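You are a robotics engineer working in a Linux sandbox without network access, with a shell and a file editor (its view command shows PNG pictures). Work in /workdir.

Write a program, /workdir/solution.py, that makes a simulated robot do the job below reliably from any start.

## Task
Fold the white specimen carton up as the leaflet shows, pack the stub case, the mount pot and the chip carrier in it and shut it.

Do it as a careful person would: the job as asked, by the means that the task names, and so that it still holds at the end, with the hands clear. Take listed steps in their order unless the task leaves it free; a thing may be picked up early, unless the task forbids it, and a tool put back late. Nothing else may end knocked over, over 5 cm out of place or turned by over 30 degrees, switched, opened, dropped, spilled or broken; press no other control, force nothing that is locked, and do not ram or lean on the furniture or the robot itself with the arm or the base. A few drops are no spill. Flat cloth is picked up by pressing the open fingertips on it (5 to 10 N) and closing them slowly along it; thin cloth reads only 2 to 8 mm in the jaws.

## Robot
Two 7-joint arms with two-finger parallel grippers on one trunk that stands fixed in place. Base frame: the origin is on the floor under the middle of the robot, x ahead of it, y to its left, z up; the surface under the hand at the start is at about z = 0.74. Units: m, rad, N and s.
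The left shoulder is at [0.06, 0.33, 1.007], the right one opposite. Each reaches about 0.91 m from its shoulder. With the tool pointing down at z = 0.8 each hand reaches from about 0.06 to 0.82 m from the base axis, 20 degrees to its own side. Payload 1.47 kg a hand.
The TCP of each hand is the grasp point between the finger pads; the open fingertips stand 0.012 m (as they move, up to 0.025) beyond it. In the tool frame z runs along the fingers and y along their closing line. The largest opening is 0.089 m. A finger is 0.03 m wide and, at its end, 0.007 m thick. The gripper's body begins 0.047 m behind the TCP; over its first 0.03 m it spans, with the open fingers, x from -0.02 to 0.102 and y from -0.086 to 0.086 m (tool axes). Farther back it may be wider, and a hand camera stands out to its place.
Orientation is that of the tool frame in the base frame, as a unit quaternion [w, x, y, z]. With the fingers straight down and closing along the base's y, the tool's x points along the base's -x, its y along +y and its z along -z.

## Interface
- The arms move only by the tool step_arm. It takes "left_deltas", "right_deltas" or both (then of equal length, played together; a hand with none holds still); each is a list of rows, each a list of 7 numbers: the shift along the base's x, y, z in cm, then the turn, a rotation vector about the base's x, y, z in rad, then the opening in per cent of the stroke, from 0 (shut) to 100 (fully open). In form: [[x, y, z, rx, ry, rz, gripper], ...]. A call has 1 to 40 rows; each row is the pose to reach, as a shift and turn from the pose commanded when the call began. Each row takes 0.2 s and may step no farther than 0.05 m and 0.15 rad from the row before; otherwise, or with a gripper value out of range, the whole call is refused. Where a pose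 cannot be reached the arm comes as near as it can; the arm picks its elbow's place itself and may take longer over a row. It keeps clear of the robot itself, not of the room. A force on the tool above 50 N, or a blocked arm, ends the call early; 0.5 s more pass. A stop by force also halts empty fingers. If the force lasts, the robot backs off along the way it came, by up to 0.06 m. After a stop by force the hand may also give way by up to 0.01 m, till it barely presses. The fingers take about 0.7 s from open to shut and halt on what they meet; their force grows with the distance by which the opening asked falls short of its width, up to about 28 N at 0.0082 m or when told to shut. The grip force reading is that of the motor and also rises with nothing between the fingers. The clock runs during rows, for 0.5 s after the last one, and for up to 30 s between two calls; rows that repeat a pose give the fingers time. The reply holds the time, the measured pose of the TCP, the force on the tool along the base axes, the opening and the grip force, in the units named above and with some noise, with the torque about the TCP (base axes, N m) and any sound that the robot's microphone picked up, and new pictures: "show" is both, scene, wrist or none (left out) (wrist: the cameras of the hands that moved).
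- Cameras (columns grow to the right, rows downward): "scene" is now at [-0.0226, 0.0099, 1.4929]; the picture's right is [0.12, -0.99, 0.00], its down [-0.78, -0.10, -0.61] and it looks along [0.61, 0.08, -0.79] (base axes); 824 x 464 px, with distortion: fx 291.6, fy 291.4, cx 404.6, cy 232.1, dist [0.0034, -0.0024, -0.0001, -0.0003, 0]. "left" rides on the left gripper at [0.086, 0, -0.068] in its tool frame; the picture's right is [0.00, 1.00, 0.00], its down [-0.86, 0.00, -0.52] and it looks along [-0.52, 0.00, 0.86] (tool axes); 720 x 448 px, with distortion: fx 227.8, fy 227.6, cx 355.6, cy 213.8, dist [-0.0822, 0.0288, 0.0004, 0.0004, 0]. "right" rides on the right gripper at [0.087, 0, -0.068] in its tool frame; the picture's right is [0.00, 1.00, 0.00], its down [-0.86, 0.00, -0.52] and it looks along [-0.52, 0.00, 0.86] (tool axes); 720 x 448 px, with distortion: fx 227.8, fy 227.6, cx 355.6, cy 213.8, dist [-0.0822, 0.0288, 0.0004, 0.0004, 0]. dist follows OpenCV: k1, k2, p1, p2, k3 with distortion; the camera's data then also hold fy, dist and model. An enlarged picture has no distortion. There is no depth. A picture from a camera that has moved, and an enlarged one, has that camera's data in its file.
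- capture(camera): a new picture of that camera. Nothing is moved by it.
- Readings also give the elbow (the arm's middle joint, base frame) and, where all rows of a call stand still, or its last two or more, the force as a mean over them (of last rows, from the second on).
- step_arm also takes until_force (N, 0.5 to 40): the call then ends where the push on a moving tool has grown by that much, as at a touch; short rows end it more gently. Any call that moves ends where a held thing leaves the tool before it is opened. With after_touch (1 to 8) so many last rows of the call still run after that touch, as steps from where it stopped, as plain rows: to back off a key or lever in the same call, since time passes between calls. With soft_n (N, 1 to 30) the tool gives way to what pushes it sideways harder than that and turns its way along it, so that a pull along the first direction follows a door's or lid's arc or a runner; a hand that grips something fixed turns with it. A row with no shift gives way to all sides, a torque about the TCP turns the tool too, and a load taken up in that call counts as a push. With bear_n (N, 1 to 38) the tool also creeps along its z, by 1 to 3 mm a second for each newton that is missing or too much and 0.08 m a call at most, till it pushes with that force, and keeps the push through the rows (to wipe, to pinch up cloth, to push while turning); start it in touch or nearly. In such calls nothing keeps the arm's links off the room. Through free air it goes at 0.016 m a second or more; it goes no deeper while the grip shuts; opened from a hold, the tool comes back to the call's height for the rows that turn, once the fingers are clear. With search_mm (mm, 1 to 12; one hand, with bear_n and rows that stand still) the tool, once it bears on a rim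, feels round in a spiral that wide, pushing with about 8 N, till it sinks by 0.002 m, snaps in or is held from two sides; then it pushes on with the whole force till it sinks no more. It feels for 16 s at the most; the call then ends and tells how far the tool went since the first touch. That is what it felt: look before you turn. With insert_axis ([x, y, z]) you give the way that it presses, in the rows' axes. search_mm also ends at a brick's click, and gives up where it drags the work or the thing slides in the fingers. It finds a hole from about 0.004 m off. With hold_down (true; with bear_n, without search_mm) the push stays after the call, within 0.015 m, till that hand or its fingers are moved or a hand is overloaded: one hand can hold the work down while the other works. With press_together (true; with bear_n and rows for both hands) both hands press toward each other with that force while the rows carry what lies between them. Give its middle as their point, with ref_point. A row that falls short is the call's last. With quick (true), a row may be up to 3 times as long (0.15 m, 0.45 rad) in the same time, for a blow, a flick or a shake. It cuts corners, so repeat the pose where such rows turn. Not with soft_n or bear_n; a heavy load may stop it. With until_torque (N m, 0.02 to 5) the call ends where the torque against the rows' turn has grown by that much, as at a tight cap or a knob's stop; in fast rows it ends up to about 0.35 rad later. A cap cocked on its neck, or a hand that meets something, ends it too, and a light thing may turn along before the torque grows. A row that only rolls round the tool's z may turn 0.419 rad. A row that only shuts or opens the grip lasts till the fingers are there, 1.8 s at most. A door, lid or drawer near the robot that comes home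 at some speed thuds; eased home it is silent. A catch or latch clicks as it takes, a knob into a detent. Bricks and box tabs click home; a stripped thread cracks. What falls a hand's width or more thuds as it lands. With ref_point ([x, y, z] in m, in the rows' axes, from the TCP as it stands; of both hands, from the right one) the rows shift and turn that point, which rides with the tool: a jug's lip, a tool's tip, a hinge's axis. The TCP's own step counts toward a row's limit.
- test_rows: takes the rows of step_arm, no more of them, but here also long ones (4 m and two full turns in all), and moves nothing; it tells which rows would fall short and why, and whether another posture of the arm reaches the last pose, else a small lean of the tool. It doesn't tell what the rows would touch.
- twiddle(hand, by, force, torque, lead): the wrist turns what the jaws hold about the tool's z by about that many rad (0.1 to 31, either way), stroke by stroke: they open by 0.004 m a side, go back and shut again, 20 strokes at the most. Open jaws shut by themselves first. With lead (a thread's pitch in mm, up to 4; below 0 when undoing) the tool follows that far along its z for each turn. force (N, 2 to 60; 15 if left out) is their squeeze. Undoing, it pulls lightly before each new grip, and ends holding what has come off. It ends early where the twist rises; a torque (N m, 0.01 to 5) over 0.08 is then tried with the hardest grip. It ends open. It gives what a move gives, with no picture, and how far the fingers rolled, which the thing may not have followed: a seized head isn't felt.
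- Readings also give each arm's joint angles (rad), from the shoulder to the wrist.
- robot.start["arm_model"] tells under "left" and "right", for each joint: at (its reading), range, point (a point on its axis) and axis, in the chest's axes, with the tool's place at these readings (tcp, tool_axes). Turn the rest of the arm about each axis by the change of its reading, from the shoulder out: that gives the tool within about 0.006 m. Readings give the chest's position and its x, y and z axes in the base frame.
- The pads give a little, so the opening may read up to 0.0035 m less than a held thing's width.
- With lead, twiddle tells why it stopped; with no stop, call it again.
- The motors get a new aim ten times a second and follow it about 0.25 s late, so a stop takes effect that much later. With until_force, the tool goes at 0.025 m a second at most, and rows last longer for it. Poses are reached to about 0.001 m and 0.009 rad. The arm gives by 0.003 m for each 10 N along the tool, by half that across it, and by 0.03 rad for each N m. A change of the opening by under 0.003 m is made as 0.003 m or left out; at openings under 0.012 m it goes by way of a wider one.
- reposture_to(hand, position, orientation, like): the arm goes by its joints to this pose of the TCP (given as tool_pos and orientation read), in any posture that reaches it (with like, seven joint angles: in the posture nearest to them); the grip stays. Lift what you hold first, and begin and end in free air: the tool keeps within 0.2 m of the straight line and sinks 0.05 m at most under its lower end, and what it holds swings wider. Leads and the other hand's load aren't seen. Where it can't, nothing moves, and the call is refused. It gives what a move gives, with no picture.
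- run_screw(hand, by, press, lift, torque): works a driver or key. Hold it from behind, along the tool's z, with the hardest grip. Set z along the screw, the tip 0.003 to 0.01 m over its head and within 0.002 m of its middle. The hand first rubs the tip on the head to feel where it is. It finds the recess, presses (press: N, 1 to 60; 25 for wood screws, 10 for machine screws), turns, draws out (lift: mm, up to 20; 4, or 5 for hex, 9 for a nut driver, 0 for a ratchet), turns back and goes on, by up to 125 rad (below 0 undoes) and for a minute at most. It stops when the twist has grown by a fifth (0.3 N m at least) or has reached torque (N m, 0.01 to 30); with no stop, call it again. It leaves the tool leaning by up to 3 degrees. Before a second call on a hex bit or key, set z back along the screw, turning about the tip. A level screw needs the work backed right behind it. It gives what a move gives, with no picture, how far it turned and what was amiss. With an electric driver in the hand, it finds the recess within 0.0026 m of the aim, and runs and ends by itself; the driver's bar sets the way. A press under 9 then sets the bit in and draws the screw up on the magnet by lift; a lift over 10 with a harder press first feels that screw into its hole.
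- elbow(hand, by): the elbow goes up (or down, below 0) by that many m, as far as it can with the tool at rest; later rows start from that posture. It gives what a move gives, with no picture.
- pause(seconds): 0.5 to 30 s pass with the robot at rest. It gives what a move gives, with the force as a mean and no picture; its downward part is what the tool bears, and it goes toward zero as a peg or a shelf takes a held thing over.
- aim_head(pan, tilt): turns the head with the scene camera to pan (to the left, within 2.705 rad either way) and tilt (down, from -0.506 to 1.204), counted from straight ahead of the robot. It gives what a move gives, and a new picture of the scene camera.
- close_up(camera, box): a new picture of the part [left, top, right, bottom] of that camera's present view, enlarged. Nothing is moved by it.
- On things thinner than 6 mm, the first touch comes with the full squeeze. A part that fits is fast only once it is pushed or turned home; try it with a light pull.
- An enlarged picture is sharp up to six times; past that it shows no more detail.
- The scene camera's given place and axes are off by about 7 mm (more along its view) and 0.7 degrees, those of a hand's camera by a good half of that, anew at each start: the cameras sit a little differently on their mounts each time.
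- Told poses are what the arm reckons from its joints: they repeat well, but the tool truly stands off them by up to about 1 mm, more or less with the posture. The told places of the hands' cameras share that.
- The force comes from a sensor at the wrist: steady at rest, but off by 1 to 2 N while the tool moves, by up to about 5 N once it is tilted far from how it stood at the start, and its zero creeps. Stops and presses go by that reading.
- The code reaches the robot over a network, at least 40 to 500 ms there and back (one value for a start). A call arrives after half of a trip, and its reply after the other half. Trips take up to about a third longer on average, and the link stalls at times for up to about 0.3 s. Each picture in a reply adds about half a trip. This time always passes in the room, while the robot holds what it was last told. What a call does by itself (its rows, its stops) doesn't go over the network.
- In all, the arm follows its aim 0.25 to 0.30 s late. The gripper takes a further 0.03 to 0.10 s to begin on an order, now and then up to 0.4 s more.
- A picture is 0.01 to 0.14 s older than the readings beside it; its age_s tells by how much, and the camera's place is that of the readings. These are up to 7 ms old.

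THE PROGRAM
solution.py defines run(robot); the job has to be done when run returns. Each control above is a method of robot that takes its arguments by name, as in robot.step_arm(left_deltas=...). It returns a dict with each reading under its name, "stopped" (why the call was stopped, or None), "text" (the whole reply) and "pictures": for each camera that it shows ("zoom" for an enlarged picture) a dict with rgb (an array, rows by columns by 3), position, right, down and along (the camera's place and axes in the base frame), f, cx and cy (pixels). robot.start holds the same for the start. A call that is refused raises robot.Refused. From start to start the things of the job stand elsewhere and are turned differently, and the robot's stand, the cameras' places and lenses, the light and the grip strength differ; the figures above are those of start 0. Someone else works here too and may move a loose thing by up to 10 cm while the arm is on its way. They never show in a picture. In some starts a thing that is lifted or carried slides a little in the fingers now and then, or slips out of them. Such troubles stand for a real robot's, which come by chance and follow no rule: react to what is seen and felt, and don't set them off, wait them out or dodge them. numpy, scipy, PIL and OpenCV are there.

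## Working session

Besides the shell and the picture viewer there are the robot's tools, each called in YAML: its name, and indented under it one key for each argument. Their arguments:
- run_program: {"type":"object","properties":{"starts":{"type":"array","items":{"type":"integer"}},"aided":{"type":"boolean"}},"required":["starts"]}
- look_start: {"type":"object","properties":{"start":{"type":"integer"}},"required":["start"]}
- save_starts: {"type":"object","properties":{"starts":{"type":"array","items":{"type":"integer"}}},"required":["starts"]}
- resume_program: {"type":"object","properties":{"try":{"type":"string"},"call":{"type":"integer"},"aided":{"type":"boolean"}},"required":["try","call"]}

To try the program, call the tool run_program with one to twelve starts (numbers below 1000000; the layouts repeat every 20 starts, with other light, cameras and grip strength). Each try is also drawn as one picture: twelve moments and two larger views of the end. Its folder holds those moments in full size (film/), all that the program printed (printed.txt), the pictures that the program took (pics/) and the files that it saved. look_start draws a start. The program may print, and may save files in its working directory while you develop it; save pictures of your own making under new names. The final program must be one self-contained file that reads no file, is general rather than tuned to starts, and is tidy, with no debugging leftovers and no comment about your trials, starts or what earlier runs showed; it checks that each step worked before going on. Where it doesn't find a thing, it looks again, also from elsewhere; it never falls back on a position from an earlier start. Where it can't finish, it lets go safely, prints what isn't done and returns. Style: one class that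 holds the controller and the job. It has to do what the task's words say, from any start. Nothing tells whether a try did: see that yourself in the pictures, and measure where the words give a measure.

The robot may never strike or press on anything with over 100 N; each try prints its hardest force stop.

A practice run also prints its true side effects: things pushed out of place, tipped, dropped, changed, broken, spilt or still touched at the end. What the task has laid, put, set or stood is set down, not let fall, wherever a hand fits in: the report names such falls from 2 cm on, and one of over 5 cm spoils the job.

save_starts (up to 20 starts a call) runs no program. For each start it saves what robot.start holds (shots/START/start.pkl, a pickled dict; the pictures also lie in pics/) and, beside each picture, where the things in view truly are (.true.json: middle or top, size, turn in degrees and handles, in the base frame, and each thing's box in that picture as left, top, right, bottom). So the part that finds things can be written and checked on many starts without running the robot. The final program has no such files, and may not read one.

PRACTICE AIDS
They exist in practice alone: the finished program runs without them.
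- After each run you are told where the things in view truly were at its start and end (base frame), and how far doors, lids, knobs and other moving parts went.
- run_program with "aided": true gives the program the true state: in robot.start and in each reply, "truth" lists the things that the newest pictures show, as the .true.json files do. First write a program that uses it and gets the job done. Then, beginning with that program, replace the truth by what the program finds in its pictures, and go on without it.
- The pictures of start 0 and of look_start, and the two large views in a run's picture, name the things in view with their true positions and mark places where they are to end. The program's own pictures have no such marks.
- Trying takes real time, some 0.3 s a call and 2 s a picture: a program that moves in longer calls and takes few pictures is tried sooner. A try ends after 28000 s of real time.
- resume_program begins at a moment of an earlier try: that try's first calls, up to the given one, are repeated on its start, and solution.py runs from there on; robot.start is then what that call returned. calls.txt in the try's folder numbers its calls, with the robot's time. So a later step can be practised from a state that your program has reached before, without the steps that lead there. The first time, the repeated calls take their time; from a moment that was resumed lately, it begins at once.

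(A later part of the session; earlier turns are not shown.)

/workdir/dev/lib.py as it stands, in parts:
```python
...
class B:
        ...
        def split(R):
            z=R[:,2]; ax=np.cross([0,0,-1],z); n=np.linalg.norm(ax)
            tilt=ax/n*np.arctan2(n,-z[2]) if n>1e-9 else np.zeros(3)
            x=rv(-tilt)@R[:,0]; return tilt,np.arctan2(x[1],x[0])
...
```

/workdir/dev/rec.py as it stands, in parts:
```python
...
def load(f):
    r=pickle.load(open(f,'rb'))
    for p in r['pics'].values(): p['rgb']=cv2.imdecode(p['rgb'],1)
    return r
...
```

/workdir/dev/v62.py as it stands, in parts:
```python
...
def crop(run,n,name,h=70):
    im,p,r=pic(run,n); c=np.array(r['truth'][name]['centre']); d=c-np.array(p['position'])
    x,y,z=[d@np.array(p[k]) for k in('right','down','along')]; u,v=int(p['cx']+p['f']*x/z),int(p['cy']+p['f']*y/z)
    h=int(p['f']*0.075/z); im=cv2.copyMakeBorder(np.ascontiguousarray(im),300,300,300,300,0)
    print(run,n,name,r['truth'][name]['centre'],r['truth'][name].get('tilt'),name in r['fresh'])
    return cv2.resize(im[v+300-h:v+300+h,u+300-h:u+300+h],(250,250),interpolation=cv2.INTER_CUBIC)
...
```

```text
truly, at the end (base frame, m): white specimen carton middle [0.395, -0.135, 0.742], turned 3.0 degrees; stub case middle [0.523, 0.03, 0.776], turned 13.0 degrees; white specimen carton inside top [0.395, -0.133, 0.743], turned 3.0 degrees; mount pot middle [0.546, 0.26, 0.75], turned -21.0 degrees; chip carrier middle [0.566, 0.138, 0.749], turned 62.0 degrees; white specimen carton wall top middle [0.399, -0.213, 0.789], turned to 92.6 degrees (shut 90.0, open 0.0); white specimen carton left front ear middle [0.346, -0.216, 0.766], turned to 89.6 degrees (shut 90.0, open 0.0); white specimen carton front wall middle [0.399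, -0.217, 0.766], turned to 89.4 degrees (shut 90.0, open 0.0); white specimen carton inner wall middle [0.399, -0.21, 0.766], turned to 86.6 degrees (shut 90.0, open 0.0); new target middle [0.54, -0.42, 0.759], turned -90.0 degrees; white specimen carton lid flap middle [0.379, 0.154, 0.76], turned to 70.9 degrees (shut 90.0, open 0.0); white specimen carton left side middle [0.313, -0.139, 0.766], turned to 89.5 degrees (shut 90.0, open 0.0); white specimen carton right side middle [0.476, -0.131, 0.766], turned to 89.5 degrees (shut 90.0, open 0.0); white specimen carton left lid wing middle [0.306, 0.07, 0.76], turned to 89.9 degrees (shut 90.0, open 0.0); white specimen carton left back ear middle [0.336, -0.062, 0.766], turned to 93.7 degrees (shut 90.0, open 0.0); white specimen carton lid middle [0.383, 0.071, 0.741], turned to 0.0 degrees (shut 90.0, open 0.0)
truly, parts that move: white specimen carton right front ear turns from 90 (shut) to 0 (open) degrees: -0 at the start, -4.4 to 157.9 on the way, 89.6 at the end; white specimen carton right side turns from 90 (shut) to 0 (open) degrees: -0 at the start, -0 to 136.9 on the way, 89.5 at the end; white specimen carton front wall turns from 90 (shut) to 0 (open) degrees: -0 at the start, -1.3 to 92.4 on the way, 89.4 at the end; white specimen carton wall top turns from 90 (shut) to 0 (open) degrees: 0 at the start, -0.2 to 98 on the way, 92.6 at the end; white specimen carton inner wall turns from 90 (shut) to 0 (open) degrees: 0 at the start, 0 to 109.5 on the way, 86.6 at the end; white specimen carton right back ear turns from 90 (shut) to 0 (open) degrees: 0 at the start, -4.3 to 172 on the way, 93.5 at the end; white specimen carton back wall turns from 90 (shut) to 0 (open) degrees: 0 at the start, -1.2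 to 0.3 on the way, -0 at the end; white specimen carton left front ear turns from 90 (shut) to 0 (open) degrees: -0 at the start, -1.6 to 158.2 on the way, 89.6 at the end
pack the stub case: the stub case is not where it was
pack the stub case: the stub case is not seen
pack the stub case: the stub case is not seen
pack the stub case: the stub case is not seen
pack the stub case: the stub case is not seen
pack the stub case: the stub case is not seen
pack the stub case: the stub case is not seen
Not done: pack the stub case; pack the mount pot; pack the chip carrier; shut the lid

start 444010: the program ran to its end; ended at 754 s after 419 calls; force stops 0; side effects: none; picture: runs/084_start444010/film.png
truly, at the start (base frame, m): white specimen carton middle [0.463, 0.0, 0.741], turned 25.0 degrees; stub case middle [0.66, -0.088, 0.75], turned -97.0 degrees; white specimen carton inside top [0.462, 0.001, 0.743], turned 25.0 degrees; mount pot middle [0.738, 0.072, 0.75], turned 153.0 degrees; chip carrier middle [0.745, -0.081, 0.749], turned -150.0 degrees; white specimen carton back wall middle [0.419, 0.096, 0.741], turned to 0.0 degrees (shut 90.0, open 0.0); white specimen carton lid middle [0.377, 0.187, 0.741], turned to 0.0 degrees (shut 90.0, open 0.0); white specimen carton right back ear middle [0.515, 0.139, 0.741], turned to 0.0 degrees (shut 90.0, open 0.0); white specimen carton right lid wing middle [0.462, 0.23, 0.741], turned to 0.0 degrees (shut 90.0, open 0.0); white specimen carton inner wall middle [0.53, -0.146, 0.741], turned to 0.0 degrees (shut 90.0, open 0.0); white specimen carton left lid wing middle [0.289, 0.15, 0.741], turned to 0.0 degrees (shut 90.0, open 0.0); white specimen carton left back ear middle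 [0.323, 0.051, 0.741], turned to 0.0 degrees (shut 90.0, open 0.0); white specimen carton left front ear middle [0.412, -0.142, 0.741], turned to -0.0 degrees (shut 90.0, open 0.0); white specimen carton right side middle [0.559, 0.044, 0.741], turned to -0.0 degrees (shut 90.0, open 0.0); white specimen carton wall top middle [0.519, -0.121, 0.741], turned to 0.0 degrees (shut 90.0, open 0.0); white specimen carton lid flap middle [0.336, 0.274, 0.741], turned to -0.0 degrees (shut 90.0, open 0.0)
truly, at the end (base frame, m): white specimen carton middle [0.449, -0.123, 0.741], turned 1.0 degrees; stub case middle [0.413, -0.119, 0.753], turned -90.0 degrees; white specimen carton inside top [0.449, -0.121, 0.743], turned 1.0 degrees; mount pot middle [0.481, -0.094, 0.753], turned -126.0 degrees; chip carrier middle [0.483, -0.149, 0.752], turned -89.0 degrees; white specimen carton wall top middle [0.45, -0.201, 0.789], turned to 93.5 degrees (shut 90.0, open 0.0); white specimen carton front wall middle [0.45, -0.204, 0.766], turned to 89.4 degrees (shut 90.0, open 0.0); white specimen carton inner wall middle [0.45, -0.197, 0.765], turned to 85.7 degrees (shut 90.0, open 0.0); white specimen carton lid flap middle [0.45, -0.193, 0.769], turned to 86.8 degrees (shut 90.0, open 0.0); white specimen carton right front ear middle [0.503, -0.2, 0.766], turned to 89.6 degrees (shut 90.0, open 0.0); white specimen carton left side middle [0.368, -0.124, 0.766], turned to 89.6 degrees (shut 90.0, open 0.0); white specimen carton left lid wing middle [0.372, -0.12, 0.771], turned to 88.6 degrees (shut 90.0, open 0.0); white specimen carton lid middle [0.449, -0.115, 0.789], turned to 92.8 degrees (shut 90.0, open 0.0); new target middle [0.64, -0.37, 0.759], turned -90.0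 degrees; white specimen carton right lid wing middle [0.526, -0.117, 0.771], turned to 91.2 degrees (shut 90.0, open 0.0); white specimen carton right side middle [0.531, -0.121, 0.766], turned to 89.6 degrees (shut 90.0, open 0.0)
truly, parts that move: white specimen carton back wall turns from 90 (shut) to 0 (open) degrees: 0 at the start, -1.5 to 90.9 on the way, 87.4 at the end; white specimen carton lid turns from 90 (shut) to 0 (open) degrees: 0 at the start, -0.3 to 92.8 on the way, 92.8 at the end; white specimen carton right back ear turns from 90 (shut) to 0 (open) degrees: 0 at the start, -4.4 to 172 on the way, 90 at the end; white specimen carton right lid wing turns from 90 (shut) to 0 (open) degrees: 0 at the start, 0 to 172 on the way, 91.2 at the end; white specimen carton inner wall turns from 90 (shut) to 0 (open) degrees: 0 at the start, -0.4 to 109.2 on the way, 85.7 at the end; white specimen carton left lid wing turns from 90 (shut) to 0 (open) degrees: 0 at the start, 0 to 168.9 on the way, 88.6 at the end; white specimen carton left back ear turns from 90 (shut) to 0 (open) degrees: 0 at the start, -0.5 to 172 on the way, 89.9 at the end; white specimen carton left front ear turns from 90 (shut) to 0 (open) degrees: -0 at the start, -0.5 to 157.7 on the way, 89.6 at the end
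The carton is packed and shut.

start 455012: the program ran to its end; ended at 942 s after 452 calls; force stops 0; side effects: none; picture: runs/084_start455012/film.png
truly, at the start (base frame, m): white specimen carton middle [0.556, -0.089, 0.741], turned 9.0 degrees; stub case middle [0.758, 0.096, 0.75], turned -9.0 degrees; white specimen carton inside top [0.555, -0.087, 0.743], turned 9.0 degrees; mount pot middle [0.733, -0.07, 0.75], turned -20.0 degrees; chip carrier middle [0.752, 0.028, 0.749], turned 171.0 degrees; white specimen carton inner wall middle [0.581, -0.247, 0.741], turned to 0.0 degrees (shut 90.0, open 0.0); white specimen carton wall top middle [0.577, -0.221, 0.741], turned to 0.0 degrees (shut 90.0, open 0.0); white specimen carton front wall middle [0.573, -0.194, 0.741], turned to -0.0 degrees (shut 90.0, open 0.0); white specimen carton left front ear middle [0.469, -0.212, 0.741], turned to -0.0 degrees (shut 90.0, open 0.0); white specimen carton right front ear middle [0.677, -0.178, 0.741], turned to -0.0 degrees (shut 90.0, open 0.0); white specimen carton left lid wing middle [0.428, 0.102, 0.741], turned to 0.0 degrees (shut 90.0, open 0.0); new target middle [0.69, -0.42, 0.759], turned -90.0 degrees; white specimen carton lid middle [0.522, 0.114, 0.741], turned to 0.0 degrees (shut 90.0, open 0.0); white specimen carton left side middle [0.451, -0.106, 0.741], turned to -0.0 degrees (shut 90.0, open 0.0); white specimen carton lid flap middle [0.507, 0.209, 0.741], turned to 0.0 degrees (shut 90.0, open 0.0); white specimen carton right side middle [0.66, -0.072, 0.741], turned to -0.0 degrees (shut 90.0, open 0.0)
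truly, at the end (base frame, m): white specimen carton middle [0.497, -0.098, 0.741], turned 3.0 degrees; stub case middle [0.463, -0.099, 0.753], turned 92.0 degrees; white specimen carton inside top [0.497, -0.096, 0.743], turned 3.0 degrees; mount pot middle [0.528, -0.066, 0.753], turned -24.0 degrees; chip carrier middle [0.532, -0.128, 0.752], turned -88.0 degrees; white specimen carton left front ear middle [0.448, -0.179, 0.766], turned to 89.6 degrees (shut 90.0, open 0.0); white specimen carton wall top middle [0.5, -0.176, 0.79], turned to 90.5 degrees (shut 90.0, open 0.0); white specimen carton front wall middle [0.5, -0.18, 0.766], turned to 89.4 degrees (shut 90.0, open 0.0); white specimen carton inner wall middle [0.5, -0.173, 0.766], turned to 88.7 degrees (shut 90.0, open 0.0); white specimen carton lid flap middle [0.5, -0.168, 0.769], turned to 86.7 degrees (shut 90.0, open 0.0); white specimen carton left side middle [0.415, -0.102, 0.766], turned to 89.3 degrees (shut 90.0, open 0.0); white specimen carton left lid wing middle [0.42, -0.097, 0.771], turned to 90.3 degrees (shut 90.0, open 0.0); white specimen carton right front ear middle [0.553, -0.174, 0.766], turned to 89.6 degrees (shut 90.0, open 0.0); white specimen carton lid middle [0.496, -0.091, 0.789], turned to 92.9 degrees (shut 90.0, open 0.0); white specimen carton left back ear middle [0.438, -0.022, 0.766], turned to 89.4 degrees (shut 90.0, open 0.0); new target middle [0.69, -0.42, 0.759], turned -90.0 degrees
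truly, parts that move: white specimen carton inner wall turns from 90 (shut) to 0 (open) degrees: 0 at the start, 0 to 107.9 on the way, 88.7 at the end; white specimen carton wall top turns from 90 (shut) to 0 (open) degrees: 0 at the start, -0.1 to 90.5 on the way, 90.5 at the end; white specimen carton front wall turns from 90 (shut) to 0 (open) degrees: -0 at the start, -2 to 94.5 on the way, 89.4 at the end; white specimen carton left front ear turns from 90 (shut) to 0 (open) degrees: -0 at the start, -2.5 to 157.3 on the way, 89.6 at the end; white specimen carton right front ear turns from 90 (shut) to 0 (open) degrees: -0 at the start, -2.4 to 156 on the way, 89.6 at the end; white specimen carton left lid wing turns from 90 (shut) to 0 (open) degrees: 0 at the start, -0.1 to 169 on the way, 90.3 at the end; white specimen carton lid turns from 90 (shut) to 0 (open) degrees: 0 at the start, -0.2 to 92.9 on the way, 92.9 at the end; white specimen carton left side turns from 90 (shut) to 0 (open) degrees: -0 at the start, -0 to 135.9 on the way, 89.3 at the end
pack the mount pot: the mount pot is not in the fingers
The carton is packed and shut.

start 466014: the program ran to its end; ended at 719 s after 432 calls; force stops 0; side effects: none; picture: runs/084_start466014/film.png
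truly, at the start (base frame, m): white specimen carton middle [0.551, 0.079, 0.741], turned 15.0 degrees; stub case middle [0.76, 0.095, 0.75], turned 41.0 degrees; white specimen carton inside top [0.55, 0.081, 0.743], turned 15.0 degrees; mount pot middle [0.724, 0.186, 0.75], turned 68.0 degrees; chip carrier middle [0.682, -0.188, 0.749], turned 178.0 degrees; white specimen carton left front ear middle [0.477, -0.052, 0.741], turned to -0.0 degrees (shut 90.0, open 0.0); white specimen carton inner wall middle [0.593, -0.075, 0.741], turned to 0.0 degrees (shut 90.0, open 0.0); white specimen carton left lid wing middle [0.403, 0.256, 0.741], turned to 0.0 degrees (shut 90.0, open 0.0); white specimen carton wall top middle [0.586, -0.049, 0.741], turned to 0.0 degrees (shut 90.0, open 0.0); white specimen carton front wall middle [0.579, -0.023, 0.741], turned to -0.0 degrees (shut 90.0, open 0.0); white specimen carton left side middle [0.449, 0.051, 0.741], turned to -0.0 degrees (shut 90.0, open 0.0); white specimen carton left back ear middle [0.421, 0.153, 0.741], turned to 0.0 degrees (shut 90.0, open 0.0); white specimen carton lid middle [0.496, 0.278, 0.741], turned to 0.0 degrees (shut 90.0, open 0.0); white specimen carton lid flap middle [0.47, 0.371, 0.741], turned to -0.0 degrees (shut 90.0, open 0.0); white specimen carton back wall middle [0.522, 0.181, 0.741], turned to 0.0 degrees (shut 90.0, open 0.0); white specimen carton right lid wing middle [0.587, 0.307, 0.741], turned to 0.0 degrees (shut 90.0, open 0.0)
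truly, at the end (base frame, m): white specimen carton middle [0.498, -0.097, 0.741], turned 3.0 degrees; stub case middle [0.463, -0.096, 0.753], turned 93.0 degrees; white specimen carton inside top [0.498, -0.095, 0.743], turned 3.0 degrees; mount pot middle [0.53, -0.067, 0.753], turned 61.0 degrees; chip carrier middle [0.531, -0.12, 0.752], turned -178.0 degrees; white specimen carton left front ear middle [0.449, -0.178, 0.766], turned to 89.6 degrees (shut 90.0, open 0.0); white specimen carton wall top middle [0.501, -0.175, 0.79], turned to 86.3 degrees (shut 90.0, open 0.0); white specimen carton front wall middle [0.502, -0.179, 0.766], turned to 89.4 degrees (shut 90.0, open 0.0); white specimen carton inner wall middle [0.501, -0.172, 0.766], turned to 92.8 degrees (shut 90.0, open 0.0); white specimen carton lid flap middle [0.501, -0.167, 0.77], turned to 87.1 degrees (shut 90.0, open 0.0); white specimen carton left side middle [0.416, -0.101, 0.766], turned to 89.2 degrees (shut 90.0, open 0.0); white specimen carton left lid wing middle [0.42, -0.097, 0.771], turned to 89.7 degrees (shut 90.0, open 0.0); white specimen carton right front ear middle [0.554, -0.173, 0.766], turned to 89.6 degrees (shut 90.0, open 0.0); white specimen carton lid middle [0.497, -0.09, 0.79], turned to 92.5 degrees (shut 90.0, open 0.0); white specimen carton left back ear middle [0.439, -0.021, 0.766], turned to 89.5 degrees (shut 90.0, open 0.0); new target middle [0.69, -0.42, 0.759], turned -90.0 degrees
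truly, parts that move: white specimen carton left front ear turns from 90 (shut) to 0 (open) degrees: -0 at the start, -2.5 to 156 on the way, 89.6 at the end; white specimen carton inner wall turns from 90 (shut) to 0 (open) degrees: 0 at the start, 0 to 116.3 on the way, 92.8 at the end; white specimen carton left lid wing turns from 90 (shut) to 0 (open) degrees: 0 at the start, -0.1 to 171 on the way, 89.7 at the end; white specimen carton wall top turns from 90 (shut) to 0 (open) degrees: 0 at the start, -0.2 to 86.3 on the way, 86.3 at the end; white specimen carton front wall turns from 90 (shut) to 0 (open) degrees: -0 at the start, -2.6 to 95.3 on the way, 89.4 at the end; white specimen carton left side turns from 90 (shut) to 0 (open) degrees: -0 at the start, -0 to 135.8 on the way, 89.2 at the end; white specimen carton left back ear turns from 90 (shut) to 0 (open) degrees: 0 at the start, -2.5 to 172 on the way, 89.5 at the end; white specimen carton lid turns from 90 (shut) to 0 (open) degrees: 0 at the start, -0.2 to 92.5 on the way, 92.5 at the end
The carton is packed and shut.

start 477017: the program ran to its end; ended at 849 s after 432 calls; force stops 0; side effects: none; picture: runs/084_start477017/film.png
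truly, at the start (base frame, m): white specimen carton middle [0.55, -0.048, 0.741], turned 7.0 degrees; stub case middle [0.736, 0.12, 0.75], turned -154.0 degrees; white specimen carton inside top [0.55, -0.046, 0.743], turned 7.0 degrees; mount pot middle [0.735, 0.031, 0.75], turned -167.0 degrees; chip carrier middle [0.762, -0.096, 0.749], turned 130.0 degrees; white specimen carton left front ear middle [0.459, -0.168, 0.741], turned to -0.0 degrees (shut 90.0, open 0.0); white specimen carton left lid wing middle [0.429, 0.148, 0.741], turned to 0.0 degrees (shut 90.0, open 0.0); white specimen carton lid flap middle [0.512, 0.252, 0.741], turned to -0.0 degrees (shut 90.0, open 0.0); white specimen carton lid middle [0.525, 0.157, 0.741], turned to 0.0 degrees (shut 90.0, open 0.0); white specimen carton inner wall middle [0.571, -0.207, 0.741], turned to 0.0 degrees (shut 90.0, open 0.0); white specimen carton left side middle [0.446, -0.061, 0.741], turned to -0.0 degrees (shut 90.0, open 0.0); white specimen carton wall top middle [0.567, -0.18, 0.741], turned to 0.0 degrees (shut 90.0, open 0.0); white specimen carton front wall middle [0.564, -0.153, 0.741], turned to -0.0 degrees (shut 90.0, open 0.0); white specimen carton left back ear middle [0.433, 0.043, 0.741], turned to 0.0 degrees (shut 90.0, open 0.0); white specimen carton back wall middle [0.537, 0.057, 0.741], turned to 0.0 degrees (shut 90.0, open 0.0); white specimen carton right lid wing middle [0.619, 0.172, 0.741], turned to 0.0 degrees (shut 90.0, open 0.0)
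truly, at the end (base frame, m): white specimen carton middle [0.497, -0.098, 0.741], turned 2.0 degrees; stub case middle [0.462, -0.098, 0.753], turned -88.0 degrees; white specimen carton inside top [0.497, -0.097, 0.743], turned 2.0 degrees; mount pot middle [0.529, -0.07, 0.753], turned 170.0 degrees; chip carrier middle [0.531, -0.122, 0.752], turned -178.0 degrees; white specimen carton wall top middle [0.5, -0.177, 0.789], turned to 94.3 degrees (shut 90.0, open 0.0); white specimen carton front wall middle [0.5, -0.18, 0.766], turned to 89.4 degrees (shut 90.0, open 0.0); white specimen carton inner wall middle [0.5, -0.173, 0.765], turned to 84.8 degrees (shut 90.0, open 0.0); white specimen carton lid flap middle [0.499, -0.169, 0.769], turned to 86.7 degrees (shut 90.0, open 0.0); white specimen carton left side middle [0.415, -0.101, 0.766], turned to 89.7 degrees (shut 90.0, open 0.0); white specimen carton left lid wing middle [0.42, -0.097, 0.771], turned to 89.9 degrees (shut 90.0, open 0.0); white specimen carton right front ear middle [0.552, -0.175, 0.766], turned to 89.6 degrees (shut 90.0, open 0.0); white specimen carton lid middle [0.496, -0.091, 0.789], turned to 92.9 degrees (shut 90.0, open 0.0); white specimen carton left back ear middle [0.439, -0.022, 0.766], turned to 89.7 degrees (shut 90.0, open 0.0); new target middle [0.69, -0.42, 0.759], turned -90.0 degrees; white specimen carton right lid wing middle [0.573, -0.091, 0.771], turned to 90.9 degrees (shut 90.0, open 0.0)
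truly, parts that move: white specimen carton left front ear turns from 90 (shut) to 0 (open) degrees: -0 at the start, -1.9 to 157.1 on the way, 89.6 at the end; white specimen carton left lid wing turns from 90 (shut) to 0 (open) degrees: 0 at the start, -0.1 to 168.6 on the way, 89.9 at the end; white specimen carton lid flap turns from 90 (shut) to 0 (open) degrees: -0 at the start, -0 to 137.8 on the way, 86.7 at the end; white specimen carton lid turns from 90 (shut) to 0 (open) degrees: 0 at the start, -0.2 to 92.9 on the way, 92.9 at the end; white specimen carton inner wall turns from 90 (shut) to 0 (open) degrees: 0 at the start, 0 to 107.3 on the way, 84.8 at the end; white specimen carton left side turns from 90 (shut) to 0 (open) degrees: -0 at the start, -0 to 135.5 on the way, 89.7 at the end; white specimen carton wall top turns from 90 (shut) to 0 (open) degrees: 0 at the start, -0.1 to 98.1 on the way, 94.3 at the end; white specimen carton front wall turns from 90 (shut) to 0 (open) degrees: -0 at the start, -2.5 to 90.5 on the way, 89.4 at the end
The carton is packed and shut.

start 488001: the program ran to its end; ended at 775 s after 404 calls; force stops 0; side effects: none; picture: runs/084_start488001/film.png
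truly, at the start (base frame, m): white specimen carton middle [0.428, 0.057, 0.741], turned -11.0 degrees; stub case middle [0.67, 0.15, 0.75], turned 135.0 degrees; white specimen carton inside top [0.428, 0.059, 0.743], turned -11.0 degrees; mount pot middle [0.644, -0.021, 0.75], turned 17.0 degrees; chip carrier middle [0.652, -0.13, 0.749], turned 96.0 degrees; white specimen carton inner wall middle [0.399, -0.1, 0.741], turned to 0.0 degrees (shut 90.0, open 0.0); white specimen carton wall top middle [0.404, -0.074, 0.741], turned to 0.0 degrees (shut 90.0, open 0.0); white specimen carton front wall middle [0.409, -0.047, 0.741], turned to -0.0 degrees (shut 90.0, open 0.0); white specimen carton right front ear middle [0.512, -0.068, 0.741], turned to -0.0 degrees (shut 90.0, open 0.0); white specimen carton back wall middle [0.448, 0.161, 0.741], turned to 0.0 degrees (shut 90.0, open 0.0); white specimen carton left back ear middle [0.344, 0.18, 0.741], turned to 0.0 degrees (shut 90.0, open 0.0); white specimen carton lid middle [0.466, 0.26, 0.741], turned to 0.0 degrees (shut 90.0, open 0.0); white specimen carton left lid wing middle [0.373, 0.281, 0.741], turned to 0.0 degrees (shut 90.0, open 0.0); white specimen carton left front ear middle [0.305, -0.029, 0.741], turned to -0.0 degrees (shut 90.0, open 0.0); white specimen carton right back ear middle [0.551, 0.141, 0.741], turned to 0.0 degrees (shut 90.0, open 0.0); white specimen carton right lid wing middle [0.56, 0.246, 0.741], turned to 0.0 degrees (shut 90.0, open 0.0)
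truly, at the end (base frame, m): white specimen carton middle [0.451, -0.085, 0.741], turned -1.0 degrees; stub case middle [0.417, -0.083, 0.753], turned 89.0 degrees; white specimen carton inside top [0.451, -0.084, 0.743], turned -1.0 degrees; mount pot middle [0.484, -0.055, 0.753], turned 10.0 degrees; chip carrier middle [0.483, -0.111, 0.752], turned 89.0 degrees; white specimen carton wall top middle [0.45, -0.164, 0.789], turned to 92.8 degrees (shut 90.0, open 0.0); white specimen carton front wall middle [0.449, -0.167, 0.766], turned to 89.4 degrees (shut 90.0, open 0.0); white specimen carton inner wall middle [0.45, -0.16, 0.765], turned to 86.3 degrees (shut 90.0, open 0.0); white specimen carton lid flap middle [0.45, -0.156, 0.768], turned to 86.4 degrees (shut 90.0, open 0.0); new target middle [0.59, -0.42, 0.759], turned -90.0 degrees; white specimen carton right front ear middle [0.502, -0.165, 0.766], turned to 89.6 degrees (shut 90.0, open 0.0); white specimen carton left side middle [0.369, -0.084, 0.766], turned to 89.6 degrees (shut 90.0, open 0.0); white specimen carton left lid wing middle [0.374, -0.08, 0.77], turned to 90.5 degrees (shut 90.0, open 0.0); white specimen carton lid middle [0.451, -0.078, 0.789], turned to 93.2 degrees (shut 90.0, open 0.0); white specimen carton right lid wing middle [0.527, -0.083, 0.77], turned to 91.5 degrees (shut 90.0, open 0.0); white specimen carton right side middle [0.532, -0.087, 0.766], turned to 89.6 degrees (shut 90.0, open 0.0)
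truly, parts that move: white specimen carton inner wall turns from 90 (shut) to 0 (open) degrees: 0 at the start, 0 to 107.4 on the way, 86.3 at the end; white specimen carton wall top turns from 90 (shut) to 0 (open) degrees: 0 at the start, -0.1 to 97.8 on the way, 92.8 at the end; white specimen carton front wall turns from 90 (shut) to 0 (open) degrees: -0 at the start, -1.7 to 91.1 on the way, 89.4 at the end; white specimen carton right front ear turns from 90 (shut) to 0 (open) degrees: -0 at the start, -3.4 to 156.5 on the way, 89.6 at the end; white specimen carton back wall turns from 90 (shut) to 0 (open) degrees: 0 at the start, -1.4 to 90.9 on the way, 87.4 at the end; white specimen carton left back ear turns from 90 (shut) to 0 (open) degrees: 0 at the start, -1.5 to 172 on the way, 89.7 at the end; white specimen carton lid turns from 90 (shut) to 0 (open) degrees: 0 at the start, -0.3 to 93.2 on the way, 93.2 at the end; white specimen carton left lid wing turns from 90 (shut) to 0 (open) degrees: 0 at the start, 0 to 170.1 on the way, 90.5 at the end
The carton is packed and shut.

start 499002: the program ran to its end; ended at 681 s after 402 calls; force stops 0; side effects: none; picture: runs/084_start499002/film.png
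truly, at the start (base frame, m): white specimen carton middle [0.467, 0.082, 0.741], turned 20.0 degrees; stub case middle [0.624, 0.261, 0.75], turned -125.0 degrees; white specimen carton inside top [0.466, 0.084, 0.743], turned 20.0 degrees; mount pot middle [0.663, 0.103, 0.75], turned -49.0 degrees; chip carrier middle [0.632, -0.129, 0.749], turned 92.0 degrees; white specimen carton left front ear middle [0.405, -0.055, 0.741], turned to -0.0 degrees (shut 90.0, open 0.0); white specimen carton inner wall middle [0.522, -0.068, 0.741], turned to 0.0 degrees (shut 90.0, open 0.0); white specimen carton wall top middle [0.512, -0.043, 0.741], turned to 0.0 degrees (shut 90.0, open 0.0); white specimen carton front wall middle [0.503, -0.017, 0.741], turned to -0.0 degrees (shut 90.0, open 0.0); white specimen carton left side middle [0.367, 0.046, 0.741], turned to -0.0 degrees (shut 90.0, open 0.0); white specimen carton lid middle [0.396, 0.276, 0.741], turned to 0.0 degrees (shut 90.0, open 0.0); white specimen carton right front ear middle [0.603, 0.018, 0.741], turned to -0.0 degrees (shut 90.0, open 0.0); white specimen carton left lid wing middle [0.305, 0.246, 0.741], turned to 0.0 degrees (shut 90.0, open 0.0); white specimen carton back wall middle [0.43, 0.181, 0.741], turned to 0.0 degrees (shut 90.0, open 0.0); white specimen carton lid flap middle [0.363, 0.366, 0.741], turned to -0.0 degrees (shut 90.0, open 0.0); new target middle [0.59, -0.37, 0.759], turned -90.0 degrees
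truly, at the end (base frame, m): white specimen carton middle [0.456, -0.078, 0.741], turned 3.0 degrees; stub case middle [0.423, -0.08, 0.753], turned -87.0 degrees; white specimen carton inside top [0.456, -0.077, 0.743], turned 3.0 degrees; mount pot middle [0.489, -0.049, 0.753], turned -1.0 degrees; chip carrier middle [0.491, -0.101, 0.752], turned 93.0 degrees; white specimen carton wall top middle [0.459, -0.157, 0.789], turned to 93.1 degrees (shut 90.0, open 0.0); white specimen carton front wall middle [0.46, -0.16, 0.766], turned to 89.4 degrees (shut 90.0, open 0.0); white specimen carton lid flap middle [0.459, -0.149, 0.771], turned to 87.3 degrees (shut 90.0, open 0.0); white specimen carton inner wall middle [0.459, -0.153, 0.765], turned to 86.0 degrees (shut 90.0, open 0.0); new target middle [0.59, -0.37, 0.759], turned -90.0 degrees; white specimen carton right front ear middle [0.512, -0.154, 0.766], turned to 89.6 degrees (shut 90.0, open 0.0); white specimen carton left side middle [0.374, -0.082, 0.766], turned to 89.6 degrees (shut 90.0, open 0.0); white specimen carton left lid wing middle [0.378, -0.078, 0.772], turned to 88.9 degrees (shut 90.0, open 0.0); white specimen carton lid middle [0.456, -0.071, 0.79], turned to 92.3 degrees (shut 90.0, open 0.0); white specimen carton right lid wing middle [0.533, -0.071, 0.772], turned to 90.2 degrees (shut 90.0, open 0.0); white specimen carton right side middle [0.538, -0.075, 0.766], turned to 89.6 degrees (shut 90.0, open 0.0)
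truly, parts that move: white specimen carton left front ear turns from 90 (shut) to 0 (open) degrees: -0 at the start, -2.2 to 156.6 on the way, 89.6 at the end; white specimen carton inner wall turns from 90 (shut) to 0 (open) degrees: 0 at the start, 0 to 109.5 on the way, 86 at the end; white specimen carton wall top turns from 90 (shut) to 0 (open) degrees: 0 at the start, -0.1 to 96.4 on the way, 93.1 at the end; white specimen carton front wall turns from 90 (shut) to 0 (open) degrees: -0 at the start, -1.5 to 93.6 on the way, 89.4 at the end; white specimen carton left side turns from 90 (shut) to 0 (open) degrees: -0 at the start, -0 to 135.7 on the way, 89.6 at the end; white specimen carton lid turns from 90 (shut) to 0 (open) degrees: 0 at the start, -0.2 to 92.3 on the way, 92.3 at the end; white specimen carton right front ear turns from 90 (shut) to 0 (open) degrees: -0 at the start, -3.5 to 156.6 on the way, 89.6 at the end; white specimen carton left lid wing turns from 90 (shut) to 0 (open) degrees: 0 at the start, 0 to 168.8 on the way, 88.9 at the end
The carton is packed and shut.

start 510004: the program ran to its end; ended at 675 s after 403 calls; force stops 0; side effects: none; picture: runs/084_start510004/film.png
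truly, at the start (base frame, m): white specimen carton middle [0.44, -0.132, 0.741], turned 3.0 degrees; stub case middle [0.576, 0.205, 0.75], turned -9.0 degrees; white specimen carton inside top [0.44, -0.13, 0.743], turned 3.0 degrees; mount pot middle [0.594, -0.085, 0.75], turned -149.0 degrees; chip carrier middle [0.62, -0.192, 0.749], turned -99.0 degrees; white specimen carton lid middle [0.43, 0.074, 0.741], turned to 0.0 degrees (shut 90.0, open 0.0); white specimen carton lid flap middle [0.425, 0.17, 0.741], turned to -0.0 degrees (shut 90.0, open 0.0); white specimen carton right lid wing middle [0.525, 0.082, 0.741], turned to 0.0 degrees (shut 90.0, open 0.0); white specimen carton left lid wing middle [0.334, 0.072, 0.741], turned to 0.0 degrees (shut 90.0, open 0.0); white specimen carton back wall middle [0.435, -0.026, 0.741], turned to 0.0 degrees (shut 90.0, open 0.0); white specimen carton right back ear middle [0.54, -0.022, 0.741], turned to 0.0 degrees (shut 90.0, open 0.0); white specimen carton left back ear middle [0.33, -0.032, 0.741], turned to 0.0 degrees (shut 90.0, open 0.0); white specimen carton front wall middle [0.445, -0.238, 0.741], turned to -0.0 degrees (shut 90.0, open 0.0); white specimen carton left front ear middle [0.34, -0.244, 0.741], turned to -0.0 degrees (shut 90.0, open 0.0); white specimen carton wall top middle [0.447, -0.265, 0.741], turned to 0.0 degrees (shut 90.0, open 0.0); white specimen carton inner wall middle [0.448, -0.292, 0.741], turned to 0.0 degrees (shut 90.0, open 0.0)
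truly, at the end (base frame, m): white specimen carton middle [0.416, -0.116, 0.741], turned 1.0 degrees; stub case middle [0.382, -0.115, 0.753], turned 90.0 degrees; white specimen carton inside top [0.416, -0.115, 0.743], turned 1.0 degrees; mount pot middle [0.447, -0.086, 0.753], turned 122.0 degrees; chip carrier middle [0.449, -0.14, 0.752], turned -180.0 degrees; white specimen carton wall top middle [0.417, -0.195, 0.789], turned to 92.4 degrees (shut 90.0, open 0.0); white specimen carton front wall middle [0.417, -0.198, 0.766], turned to 89.4 degrees (shut 90.0, open 0.0); white specimen carton inner wall middle [0.417, -0.191, 0.766], turned to 86.7 degrees (shut 90.0, open 0.0); white specimen carton lid flap middle [0.417, -0.187, 0.767], turned to 86.0 degrees (shut 90.0, open 0.0); new target middle [0.54, -0.42, 0.759], turned -90.0 degrees; white specimen carton right front ear middle [0.47, -0.194, 0.766], turned to 89.6 degrees (shut 90.0, open 0.0); white specimen carton left side middle [0.335, -0.118, 0.766], turned to 89.5 degrees (shut 90.0, open 0.0); white specimen carton left lid wing middle [0.339, -0.113, 0.769], turned to 88.1 degrees (shut 90.0, open 0.0); white specimen carton lid middle [0.416, -0.109, 0.788], turned to 93.7 degrees (shut 90.0, open 0.0); white specimen carton right lid wing middle [0.493, -0.111, 0.769], turned to 91.2 degrees (shut 90.0, open 0.0); white specimen carton right side middle [0.498, -0.115, 0.766], turned to 89.5 degrees (shut 90.0, open 0.0)
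truly, parts that move: white specimen carton lid turns from 90 (shut) to 0 (open) degrees: 0 at the start, -0.2 to 93.7 on the way, 93.7 at the end; white specimen carton lid flap turns from 90 (shut) to 0 (open) degrees: -0 at the start, -0 to 136.9 on the way, 86 at the end; white specimen carton right lid wing turns from 90 (shut) to 0 (open) degrees: 0 at the start, 0 to 171.9 on the way, 91.2 at the end; white specimen carton left lid wing turns from 90 (shut) to 0 (open) degrees: 0 at the start, 0 to 167.9 on the way, 88.1 at the end; white specimen carton back wall turns from 90 (shut) to 0 (open) degrees: 0 at the start, -1.6 to 90.8 on the way, 87.4 at the end; white specimen carton right back ear turns from 90 (shut) to 0 (open) degrees: 0 at the start, -4.1 to 172 on the way, 89.4 at the end; white specimen carton left back ear turns from 90 (shut) to 0 (open) degrees: 0 at the start, -1.9 to 172 on the way, 89.4 at the end; white specimen carton front wall turns from 90 (shut) to 0 (open) degrees: -0 at the start, -1.8 to 92.5 on the way, 89.4 at the end
The carton is packed and shut.
```

```bash
cd /workdir; R=runs/084_start433009; sed -n 310,345p $R/calls.txt | paste - - - ; ls $R/pics | grep png | tail -82 | head -30 | tr '\n' ' '; cat src/e_pack.py; sed -n '/def size/,$p' src/c_see.py; grep -n "ITEMS\|STANCES\|FLAT\|SLOTS" -A3 src/a_model.py
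```

```text
310 554.9 s step_arm	311 555.1 s capture	312 558.5 s reposture_to
313 559.6 s aim_head	314 559.9 s capture	315 561.1 s capture
316 561.3 s close_up	317 562.0 s capture	318 562.2 s close_up
319 565.4 s reposture_to	320 567.6 s step_arm	321 567.8 s capture
322 570.1 s reposture_to	323 572.2 s reposture_to	324 572.4 s capture
325 574.9 s reposture_to	326 578.3 s reposture_to	327 578.4 s capture
328 582.1 s reposture_to	329 583.2 s aim_head	330 583.5 s capture
331 584.6 s capture	332 584.9 s close_up	333 585.6 s capture
334 585.9 s close_up	335 589.0 s reposture_to	336 589.2 s capture
337 592.1 s reposture_to	338 594.2 s reposture_to	339 594.4 s capture
340 596.8 s reposture_to	341 600.2 s reposture_to	342 600.4 s capture
343 604.0 s reposture_to	344 605.2 s aim_head	345 605.4 s capture
262_left.png 263_right.png 264_scene.png 275_right.png 277_left.png 278_right.png 284_left.png 285_right.png 286_scene.png 291_left.png 292_right.png 293_scene.png 304_left.png 306_left.png 307_right.png 313_left.png 314_right.png 315_scene.png 320_left.png 321_right.png 322_scene.png 332_right.png 335_left.png 336_right.png 342_left.png 343_scene.png 345_left.png 347_left.png 349_scene.png 350_scene.png 
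    # ------------------------------------------------------------------ packing

    def seek(self, name):
        """Look for an item all over the table, enlarged and then from above the carton."""
        self.survey()
        for hand, y, camera in ((LEFT, 180, NEAR), (RIGHT, -80, NEAR), (RIGHT, 0, FAR)):
            if name not in self.places:
                self.travel(hand, (40, y), tool(camera, (-10, 0)), z=200)
                self.spot(self.look(hand), name)
                self.park(hand)
        if name not in self.places:
            raise RuntimeError(f'the {name} is not seen')

    def grip_height(self, name):
        return max(7, self.size(name)[2] - 8)

    def grip_spot(self, name):
        """Where the fingers take an item: at its middle, or a little aside if a wall of the carton is too near."""
        xy = self.to_carton(point(self.places[name]))[:2]
        axis = np.abs(xy).argmax()
        beyond = abs(xy[axis]) - (81, 76)[axis]
        xy[axis] += np.sign(xy[axis] * beyond) * max(0, 21 - abs(beyond))
        return xy

    def choose_grasp(self, name, hands=(LEFT, RIGHT)):
        """The hand, rotation and lean toward the camera that take an item best, and the room they leave."""
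        place, (half_length, half_width, _) = self.places[name], self.size(name)
        tip = point(self.grip_spot(name), self.grip_height(name))
        fingers = np.array([(x, sign * y, 0) for x in (-15, 0, 15) for y in (half_width + 5, half_width + 17)
                            for sign in (1, -1)])
        options = []
        for spin in range(0, 360, 180 if half_length != half_width else 15 if half_width == ITEMS[name][1] else 90):
            camera = turn(UP, place[2] - self.yaw + spin)[:2, 0]
            for lean, tilt in product(range(-24, 25, 4), (0, -3, 3, -6, 6)):
                rotation = tool(camera, lean * camera + tilt * camera[::-1] * [-1, 1])
                low, high = tip + fingers @ rotation.T, tip + HULL @ rotation.T
                gaps = np.r_[self.clearance(self.to_world(low), name), np.abs(np.abs(low[:, :2]).max(1) - 79) - 4,
                             self.on_map(self.room, self.to_world(high)),
                             np.maximum(np.abs(high[:, 0]) - 85, high[:, 2] - 52)]
                for hand in hands:
                    away = np.linalg.norm(self.from_shoulder(hand, place))
                    if camera @ EASY[hand] > -0.3:
                        options.append((np.maximum(0, 8 - gaps).max() * 10 + abs(lean) + 4 * abs(tilt) + away / 15
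                                        - 5 * camera @ EASY[hand], hand, rotation, lean, gaps.min()))
        for _, hand, rotation, lean, room in sorted(options, key=lambda option: option[0]):
            ends = self.pose(tip, rotation, 2 * half_width), self.holding(name, hand, lean, ITEMS[name][2], 0)
            if all(self.reaches(hand, end) for end in ends):
                return hand, rotation, lean, room
        raise RuntimeError(f'the {name} is out of reach')

    def holding(self, name, hand, lean, xy, height):
        """The pose in which a hand holds an item square to the carton, this high over a spot."""
        camera, width = np.array(EASY[hand]), 2 * self.size(name)[1]
        tip = point(xy, self.grip_height(name) + height)
        position, rotation, _ = self.pose(tip, tool(camera, lean * camera), width)
        return position, rotation, width - 9

    def pick(self, name, hand):
        """Come over an item, following it if it has been moved, and lift it a little. Returns the hand's lean."""
        def over(z, spare=11, share=1.0):
            """Over the item, or only that share of the way from the carton to it."""
            return self.pose(point(share * self.grip_spot(name), z), rotation, 2 * self.size(name)[1] + spare)

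        z, share = 120, 1
        for _ in range(7):
            rotation = self.choose_grasp(name, [hand])[1]
            self.move(hand, [self.shifted(hand, UP * max(0, z - self.tip(hand)[2])), over(z, share=share)], step=25)
            before = self.places[name]
            seen = self.spot(self.look(hand), name, before)
            still = seen and np.linalg.norm((self.places[name] - before)[:2]) < 8
            self.note('seen %s' % np.round(self.places[name] - before)[:2])
            top = 2 * self.size(name)[2]
            if still and z < 120:
                break
            if not seen and share < 1:
                raise RuntimeError(f'the {name} is not where it was')
            z, share = (top + 37, 1) if still else (120, 1) if seen else (135, 0.7)
        else:
            raise RuntimeError(f'the {name} does not stay in one place')
        _, rotation, lean, _ = self.choose_grasp(name, [hand])
        dip = np.abs(rotation[2, :2]) @ (15, self.size(name)[1] + 12)  # of the leaning fingers' lowest corner
        bottom = max(self.grip_height(name), dip + 2)
        self.move(hand, [over(top + 37), over(top + 11)], step=10)
        if self.move(hand, [over(bottom)], until_force=8):
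            raise RuntimeError(f'the fingers do not get round the {name}')
        position, facing, width = over(bottom, 0)
        self.move(hand, [(position, facing, opening) for opening in (width, width - 9, width - 9, width - 9)])
        self.note('gripped')
        if not self.grips(name, hand):
            self.move(hand, [over(bottom)] * 3)
            raise RuntimeError(f'the {name} is not in the fingers')
        self.held = name, hand, self.shifted(hand, UP * HIGH)
        self.carry(name, hand, [self.shifted(hand, UP * LOW)], step=10)
        return lean

    def grips(self, name, hand):
        return abs(self.opening(hand) - 2 * self.size(name)[1] + 1) < 5

    def carry(self, name, hand, way, step=20.0, **options):
        self.move(hand, way, step, **options)
        if not self.grips(name, hand):
            self.fallen.add(name)
            raise RuntimeError(f'the {name} has slipped out')

    def set_down(self, name, hand):
        """Lower the item in the hand till it stands, and leave it there."""
        self.carry(name, hand, [self.shifted(hand, UP * (3 - self.tip(hand)[2]))], until_force=5)
        self.note('down')
        self.held = None
        self.move(hand, [self.shifted(hand, opening=2 * self.size(name)[1] + 8)] * 3)
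        self.move(hand, [self.shifted(hand, UP * rise) for rise in (25, 100 - self.tip(hand)[2])], step=12)

    def lay_flat(self, name, hand, lean, place):
        """Take an item that stood on edge at `place` to a free spot and tilt it over there, its label up."""
        view, (thickness, _, height), normal = self.last[hand], self.size(name), turn(UP, place[2])[:, 0]
        normal *= np.sign(normal @ self.aim[hand][1][:, 0])
        face = point(place, self.origin[2] + height) + thickness * normal + 8 * COMPASS @ [np.cross(UP, normal), UP]
        plain = self.sample(self.coloured(view, name), self.project(view, face)[None]).mean() > 0.75
        tilt = 1 if plain else -1
        self.note('plain %d' % plain)
        spots = np.mgrid[150:191:20, -90:271:30, 0:1].reshape(3, -1).T
        costs = (np.linalg.norm(self.from_shoulder(hand, self.to_world(spots)), axis=1) / 10
                 - np.minimum(self.clearance(self.to_world(spots)), 70))
        for spot in spots[costs.argsort()] - tilt * height * point(EASY[hand]):
            way = self.holding(name, hand, lean, spot, HIGH), self.holding(name, hand, lean + 30 * tilt, spot, LOW)
            if all(self.reaches(hand, pose) for pose in way):
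                self.carry(name, hand, [self.held[2], *way])
                return self.set_down(name, hand)
        raise RuntimeError(f'there is no room to lay the {name} flat')

    def put_in(self, name, hand, lean):
        """Carry an item low to the carton's side, lift it straight across that wall and set it in its place."""
        slot, here = ITEMS[name][2], self.tip(hand)
        beside = np.array([np.clip(here[0], -135, 135), slot[1], 0])
        if not self.reaches(hand, self.holding(name, hand, lean, beside, LOW)):
            beside = point(slot)
        if beside[0] == 135 and self.on_map(self.room, self.to_world(np.linspace(here, beside, 20))).min() > 50:
            self.carry(name, hand, [self.holding(name, hand, lean, beside, LOW)])
        else:
            self.carry(name, hand, [self.held[2], self.holding(name, hand, lean, beside, HIGH)])
        self.note('beside')
        self.locate()
        self.carry(name, hand, [self.holding(name, hand, lean, xy, height) for xy, height in
                                ((beside, HIGH), (beside, HIGH), (slot, HIGH), (slot, HIGH), (slot, 35))])
        self.set_down(name, hand)
        self.fallen.discard(name)
        self.spot(self.look(hand), name, self.to_world(point(slot)))
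        self.note('packed')

    def is_packed(self, name):
        """Whether an item has been set in its place, clear of where the lid's wings and flap will go."""
        points = self.to_carton(self.solid(name, self.places[name], FLAT))[:, :2]
        return (name not in self.fallen and np.abs(points - [0, 2]).max() < 69
                and np.linalg.norm(points.mean(0) - ITEMS[name][2]) < 12)

    def transfer(self, name):
        hand = self.choose_grasp(name)[0]
        self.park(OTHER[hand])
        self.travel(hand, ITEMS[name][2], tool(EASY[hand]), 2 * self.size(name)[1] + 11)
        self.locate()
        lean = self.pick(name, hand)
        place = self.places.pop(name)
        if self.stances[name] == FLAT:
            self.put_in(name, hand, lean)
        else:
            self.lay_flat(name, hand, lean, place)

    def pack(self, name):
        """Pack an item, after its neighbour if that leaves the fingers no room."""
        for _ in range(6):
            if name not in self.places:
                self.seek(name)
            if self.is_packed(name):
                return
            neighbours = [other for other, place in self.places.items() if other != name
                          and np.linalg.norm((place - self.places[name])[:2]) < 85 and not self.is_packed(other)]
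            self.transfer(neighbours[0] if neighbours and self.choose_grasp(name)[3] < 1 else name)
        raise RuntimeError(f'the {name} does not stay in its place')
    def size(self, name):
        """Half an item's extent as it stands: across the fingers, between them, and upright."""
        return np.take(ITEMS[name][0], self.stances[name])

    def solid(self, name, place, stance):
        """Points round the two faces of an item that stands at x, y and turn."""
        half, radius, _ = ITEMS[name]
        ring = np.sign(COMPASS) * np.subtract(half[:2], radius) + radius * COMPASS
        points = np.vstack([np.insert(ring, 2, z, axis=1) for z in (-half[2], half[2])])[:, stance]
        return point(place, self.origin[2] + half[stance[2]]) + points @ turn(UP, place[2]).T

    @staticmethod
    def coloured(view, name):
        """Where a picture has an item's colour, judged against the table's wood."""
        red, green, blue = np.moveaxis(view['rgb'] / view['wood'], -1, 0)
        tint = cv2.blur(2.7 * green - 1.7 * red - blue, (3, 3))  # zero for wood and white, so gloss does not hide it
        return np.float32({'stub case': (blue > 2 * red + 10) & (blue > 1.48 * green),
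                           'mount pot': (tint > 0.14 * red + 10) & (blue < red) & (green < 1.27 * red),
                           'chip carrier': (tint > 0.3 * red + 8) & (green > 1.34 * red + 5) & (blue < 1.4 * green),
                           }[name])

    def spot(self, view, name, near=None):
        """Note an item's x, y, turn and stance, from its colour and white label. Tells whether it is seen."""
        corner, size = (np.array([150, -650]), (850, 1150)) if near is None else (near[:2] - 170, (340, 340))
        level = ITEMS[name][0][2]
        mask = np.uint8(self.top_view(view, self.coloured(view, name), corner, size, 1, level) > 0.4)
        mask = cv2.morphologyEx(mask, cv2.MORPH_CLOSE, np.ones((9, 9)))
        eye = self.camera_frame(view)[0]
        blur = 0.6 + 0.7 * (eye[2] - self.origin[2]) / view['f']

        def misses(place, stance, extent):
            rays = self.solid(name, place, stance) - eye
            seen = eye[:2] + rays[:, :2] * (self.origin[2] + level - eye[2]) / rays[:, 2:]
            return np.r_[(seen @ COMPASS.T).max(0) + place[3] - extent, 3 * (place[3] + blur)]

        def genuine(place):
            """An item shows its label; one that has fallen need not, if nothing stood there before."""
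            top = point(place, self.origin[2] + 2 * level)
            pixels = self.project(view, top + 9 * np.insert(COMPASS, 2, 0, axis=1))[None]
            whiteness = self.sample(view['card'], pixels) / (self.sample(view['red'], pixels) + 8)
            return np.percentile(whiteness, 75) > 0.7 or name in self.fallen and self.on_map(self.room, [top])[0] > 10

        fits = []
        for contour in cv2.findContours(mask, cv2.RETR_EXTERNAL, cv2.CHAIN_APPROX_SIMPLE)[0]:
            hull = cv2.convexHull(contour)
            if 750 < cv2.contourArea(hull) < 12000:
                hull = corner + hull[:, 0, ::-1]
                for stance, yaw in product((FLAT, *ON_EDGE) if name in self.fallen else [FLAT], (10, 55, 100, 145)):
                    fit = least_squares(misses, [*hull.mean(0), yaw, 0], x_scale=[1, 1, 2, 1],
                                        args=(stance, (hull @ COMPASS.T).max(0)))
                    fits.append((np.sqrt(np.mean(fit.fun ** 2)) + 0.3 * (stance != FLAT), stance, fit.x[:3]))
        self.debug = [(fit[2], fit[0], fit[1]) for fit in fits]
        fits = [fit for fit in fits if fit[0] < blur + (2.3 if name in self.fallen else 1) and genuine(fit[2])]
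        if fits:
            _, self.stances[name], self.places[name] = min(fits, key=lambda fit: fit[0])
        return bool(fits)
59:ITEMS = {'stub case': ((36, 22, 10), 3, (-34, 2)), 'mount pot': ((21, 21, 10.5), 21, (34, 30)),
60-         'chip carrier': ((22, 22, 9), 3, (34, -26))}
61-
62-# Ways for an item to stand: which of its axes lies across the fingers, between them, and upright.
63:FLAT, ON_EDGE = (0, 1, 2), ((2, 0, 1), (2, 1, 0))
64-COMPASS = np.array([(np.cos(angle), np.sin(angle)) for angle in np.radians(np.arange(5, 360, 10))])
65-
66-# The part of the base frame's x and y that is mapped: corner, size and cell.
```

```bash
cd /workdir; R=runs/084_start433009; python3 - <<'E'
import glob,json,numpy as np
from PIL import Image,ImageDraw
fs=sorted(glob.glob('/workdir/runs/084_start433009/pics/*_scene.png'))
fs=[f for f in fs if int(f.split('/')[-1][:3])<352]
ims=[]
for f in fs:
    p=json.load(open(f[:-4]+'.json')); d=np.array([0.5,0.03,0.76])-p['position']; z=d@p['along']; u=p['cx']+p['f']*(d@p['right'])/z; v=p['cy']+p['f']*(d@p['down'])/z
    im=Image.open(f).convert('RGB').crop((int(u-60),int(v-45),int(u+60),int(v+45))).resize((240,180),Image.LANCZOS); ImageDraw.Draw(im).text((2,2),f.split('/')[-1],fill='red'); ims.append(im)
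ims=ims[-24:]
S=Image.new('RGB',(240*6,180*4))
for i,im in enumerate(ims): S.paste(im,(240*(i%6),180*(i//6)))
S.save('/tmp/m.png')
E
```

```text
(no output)
```

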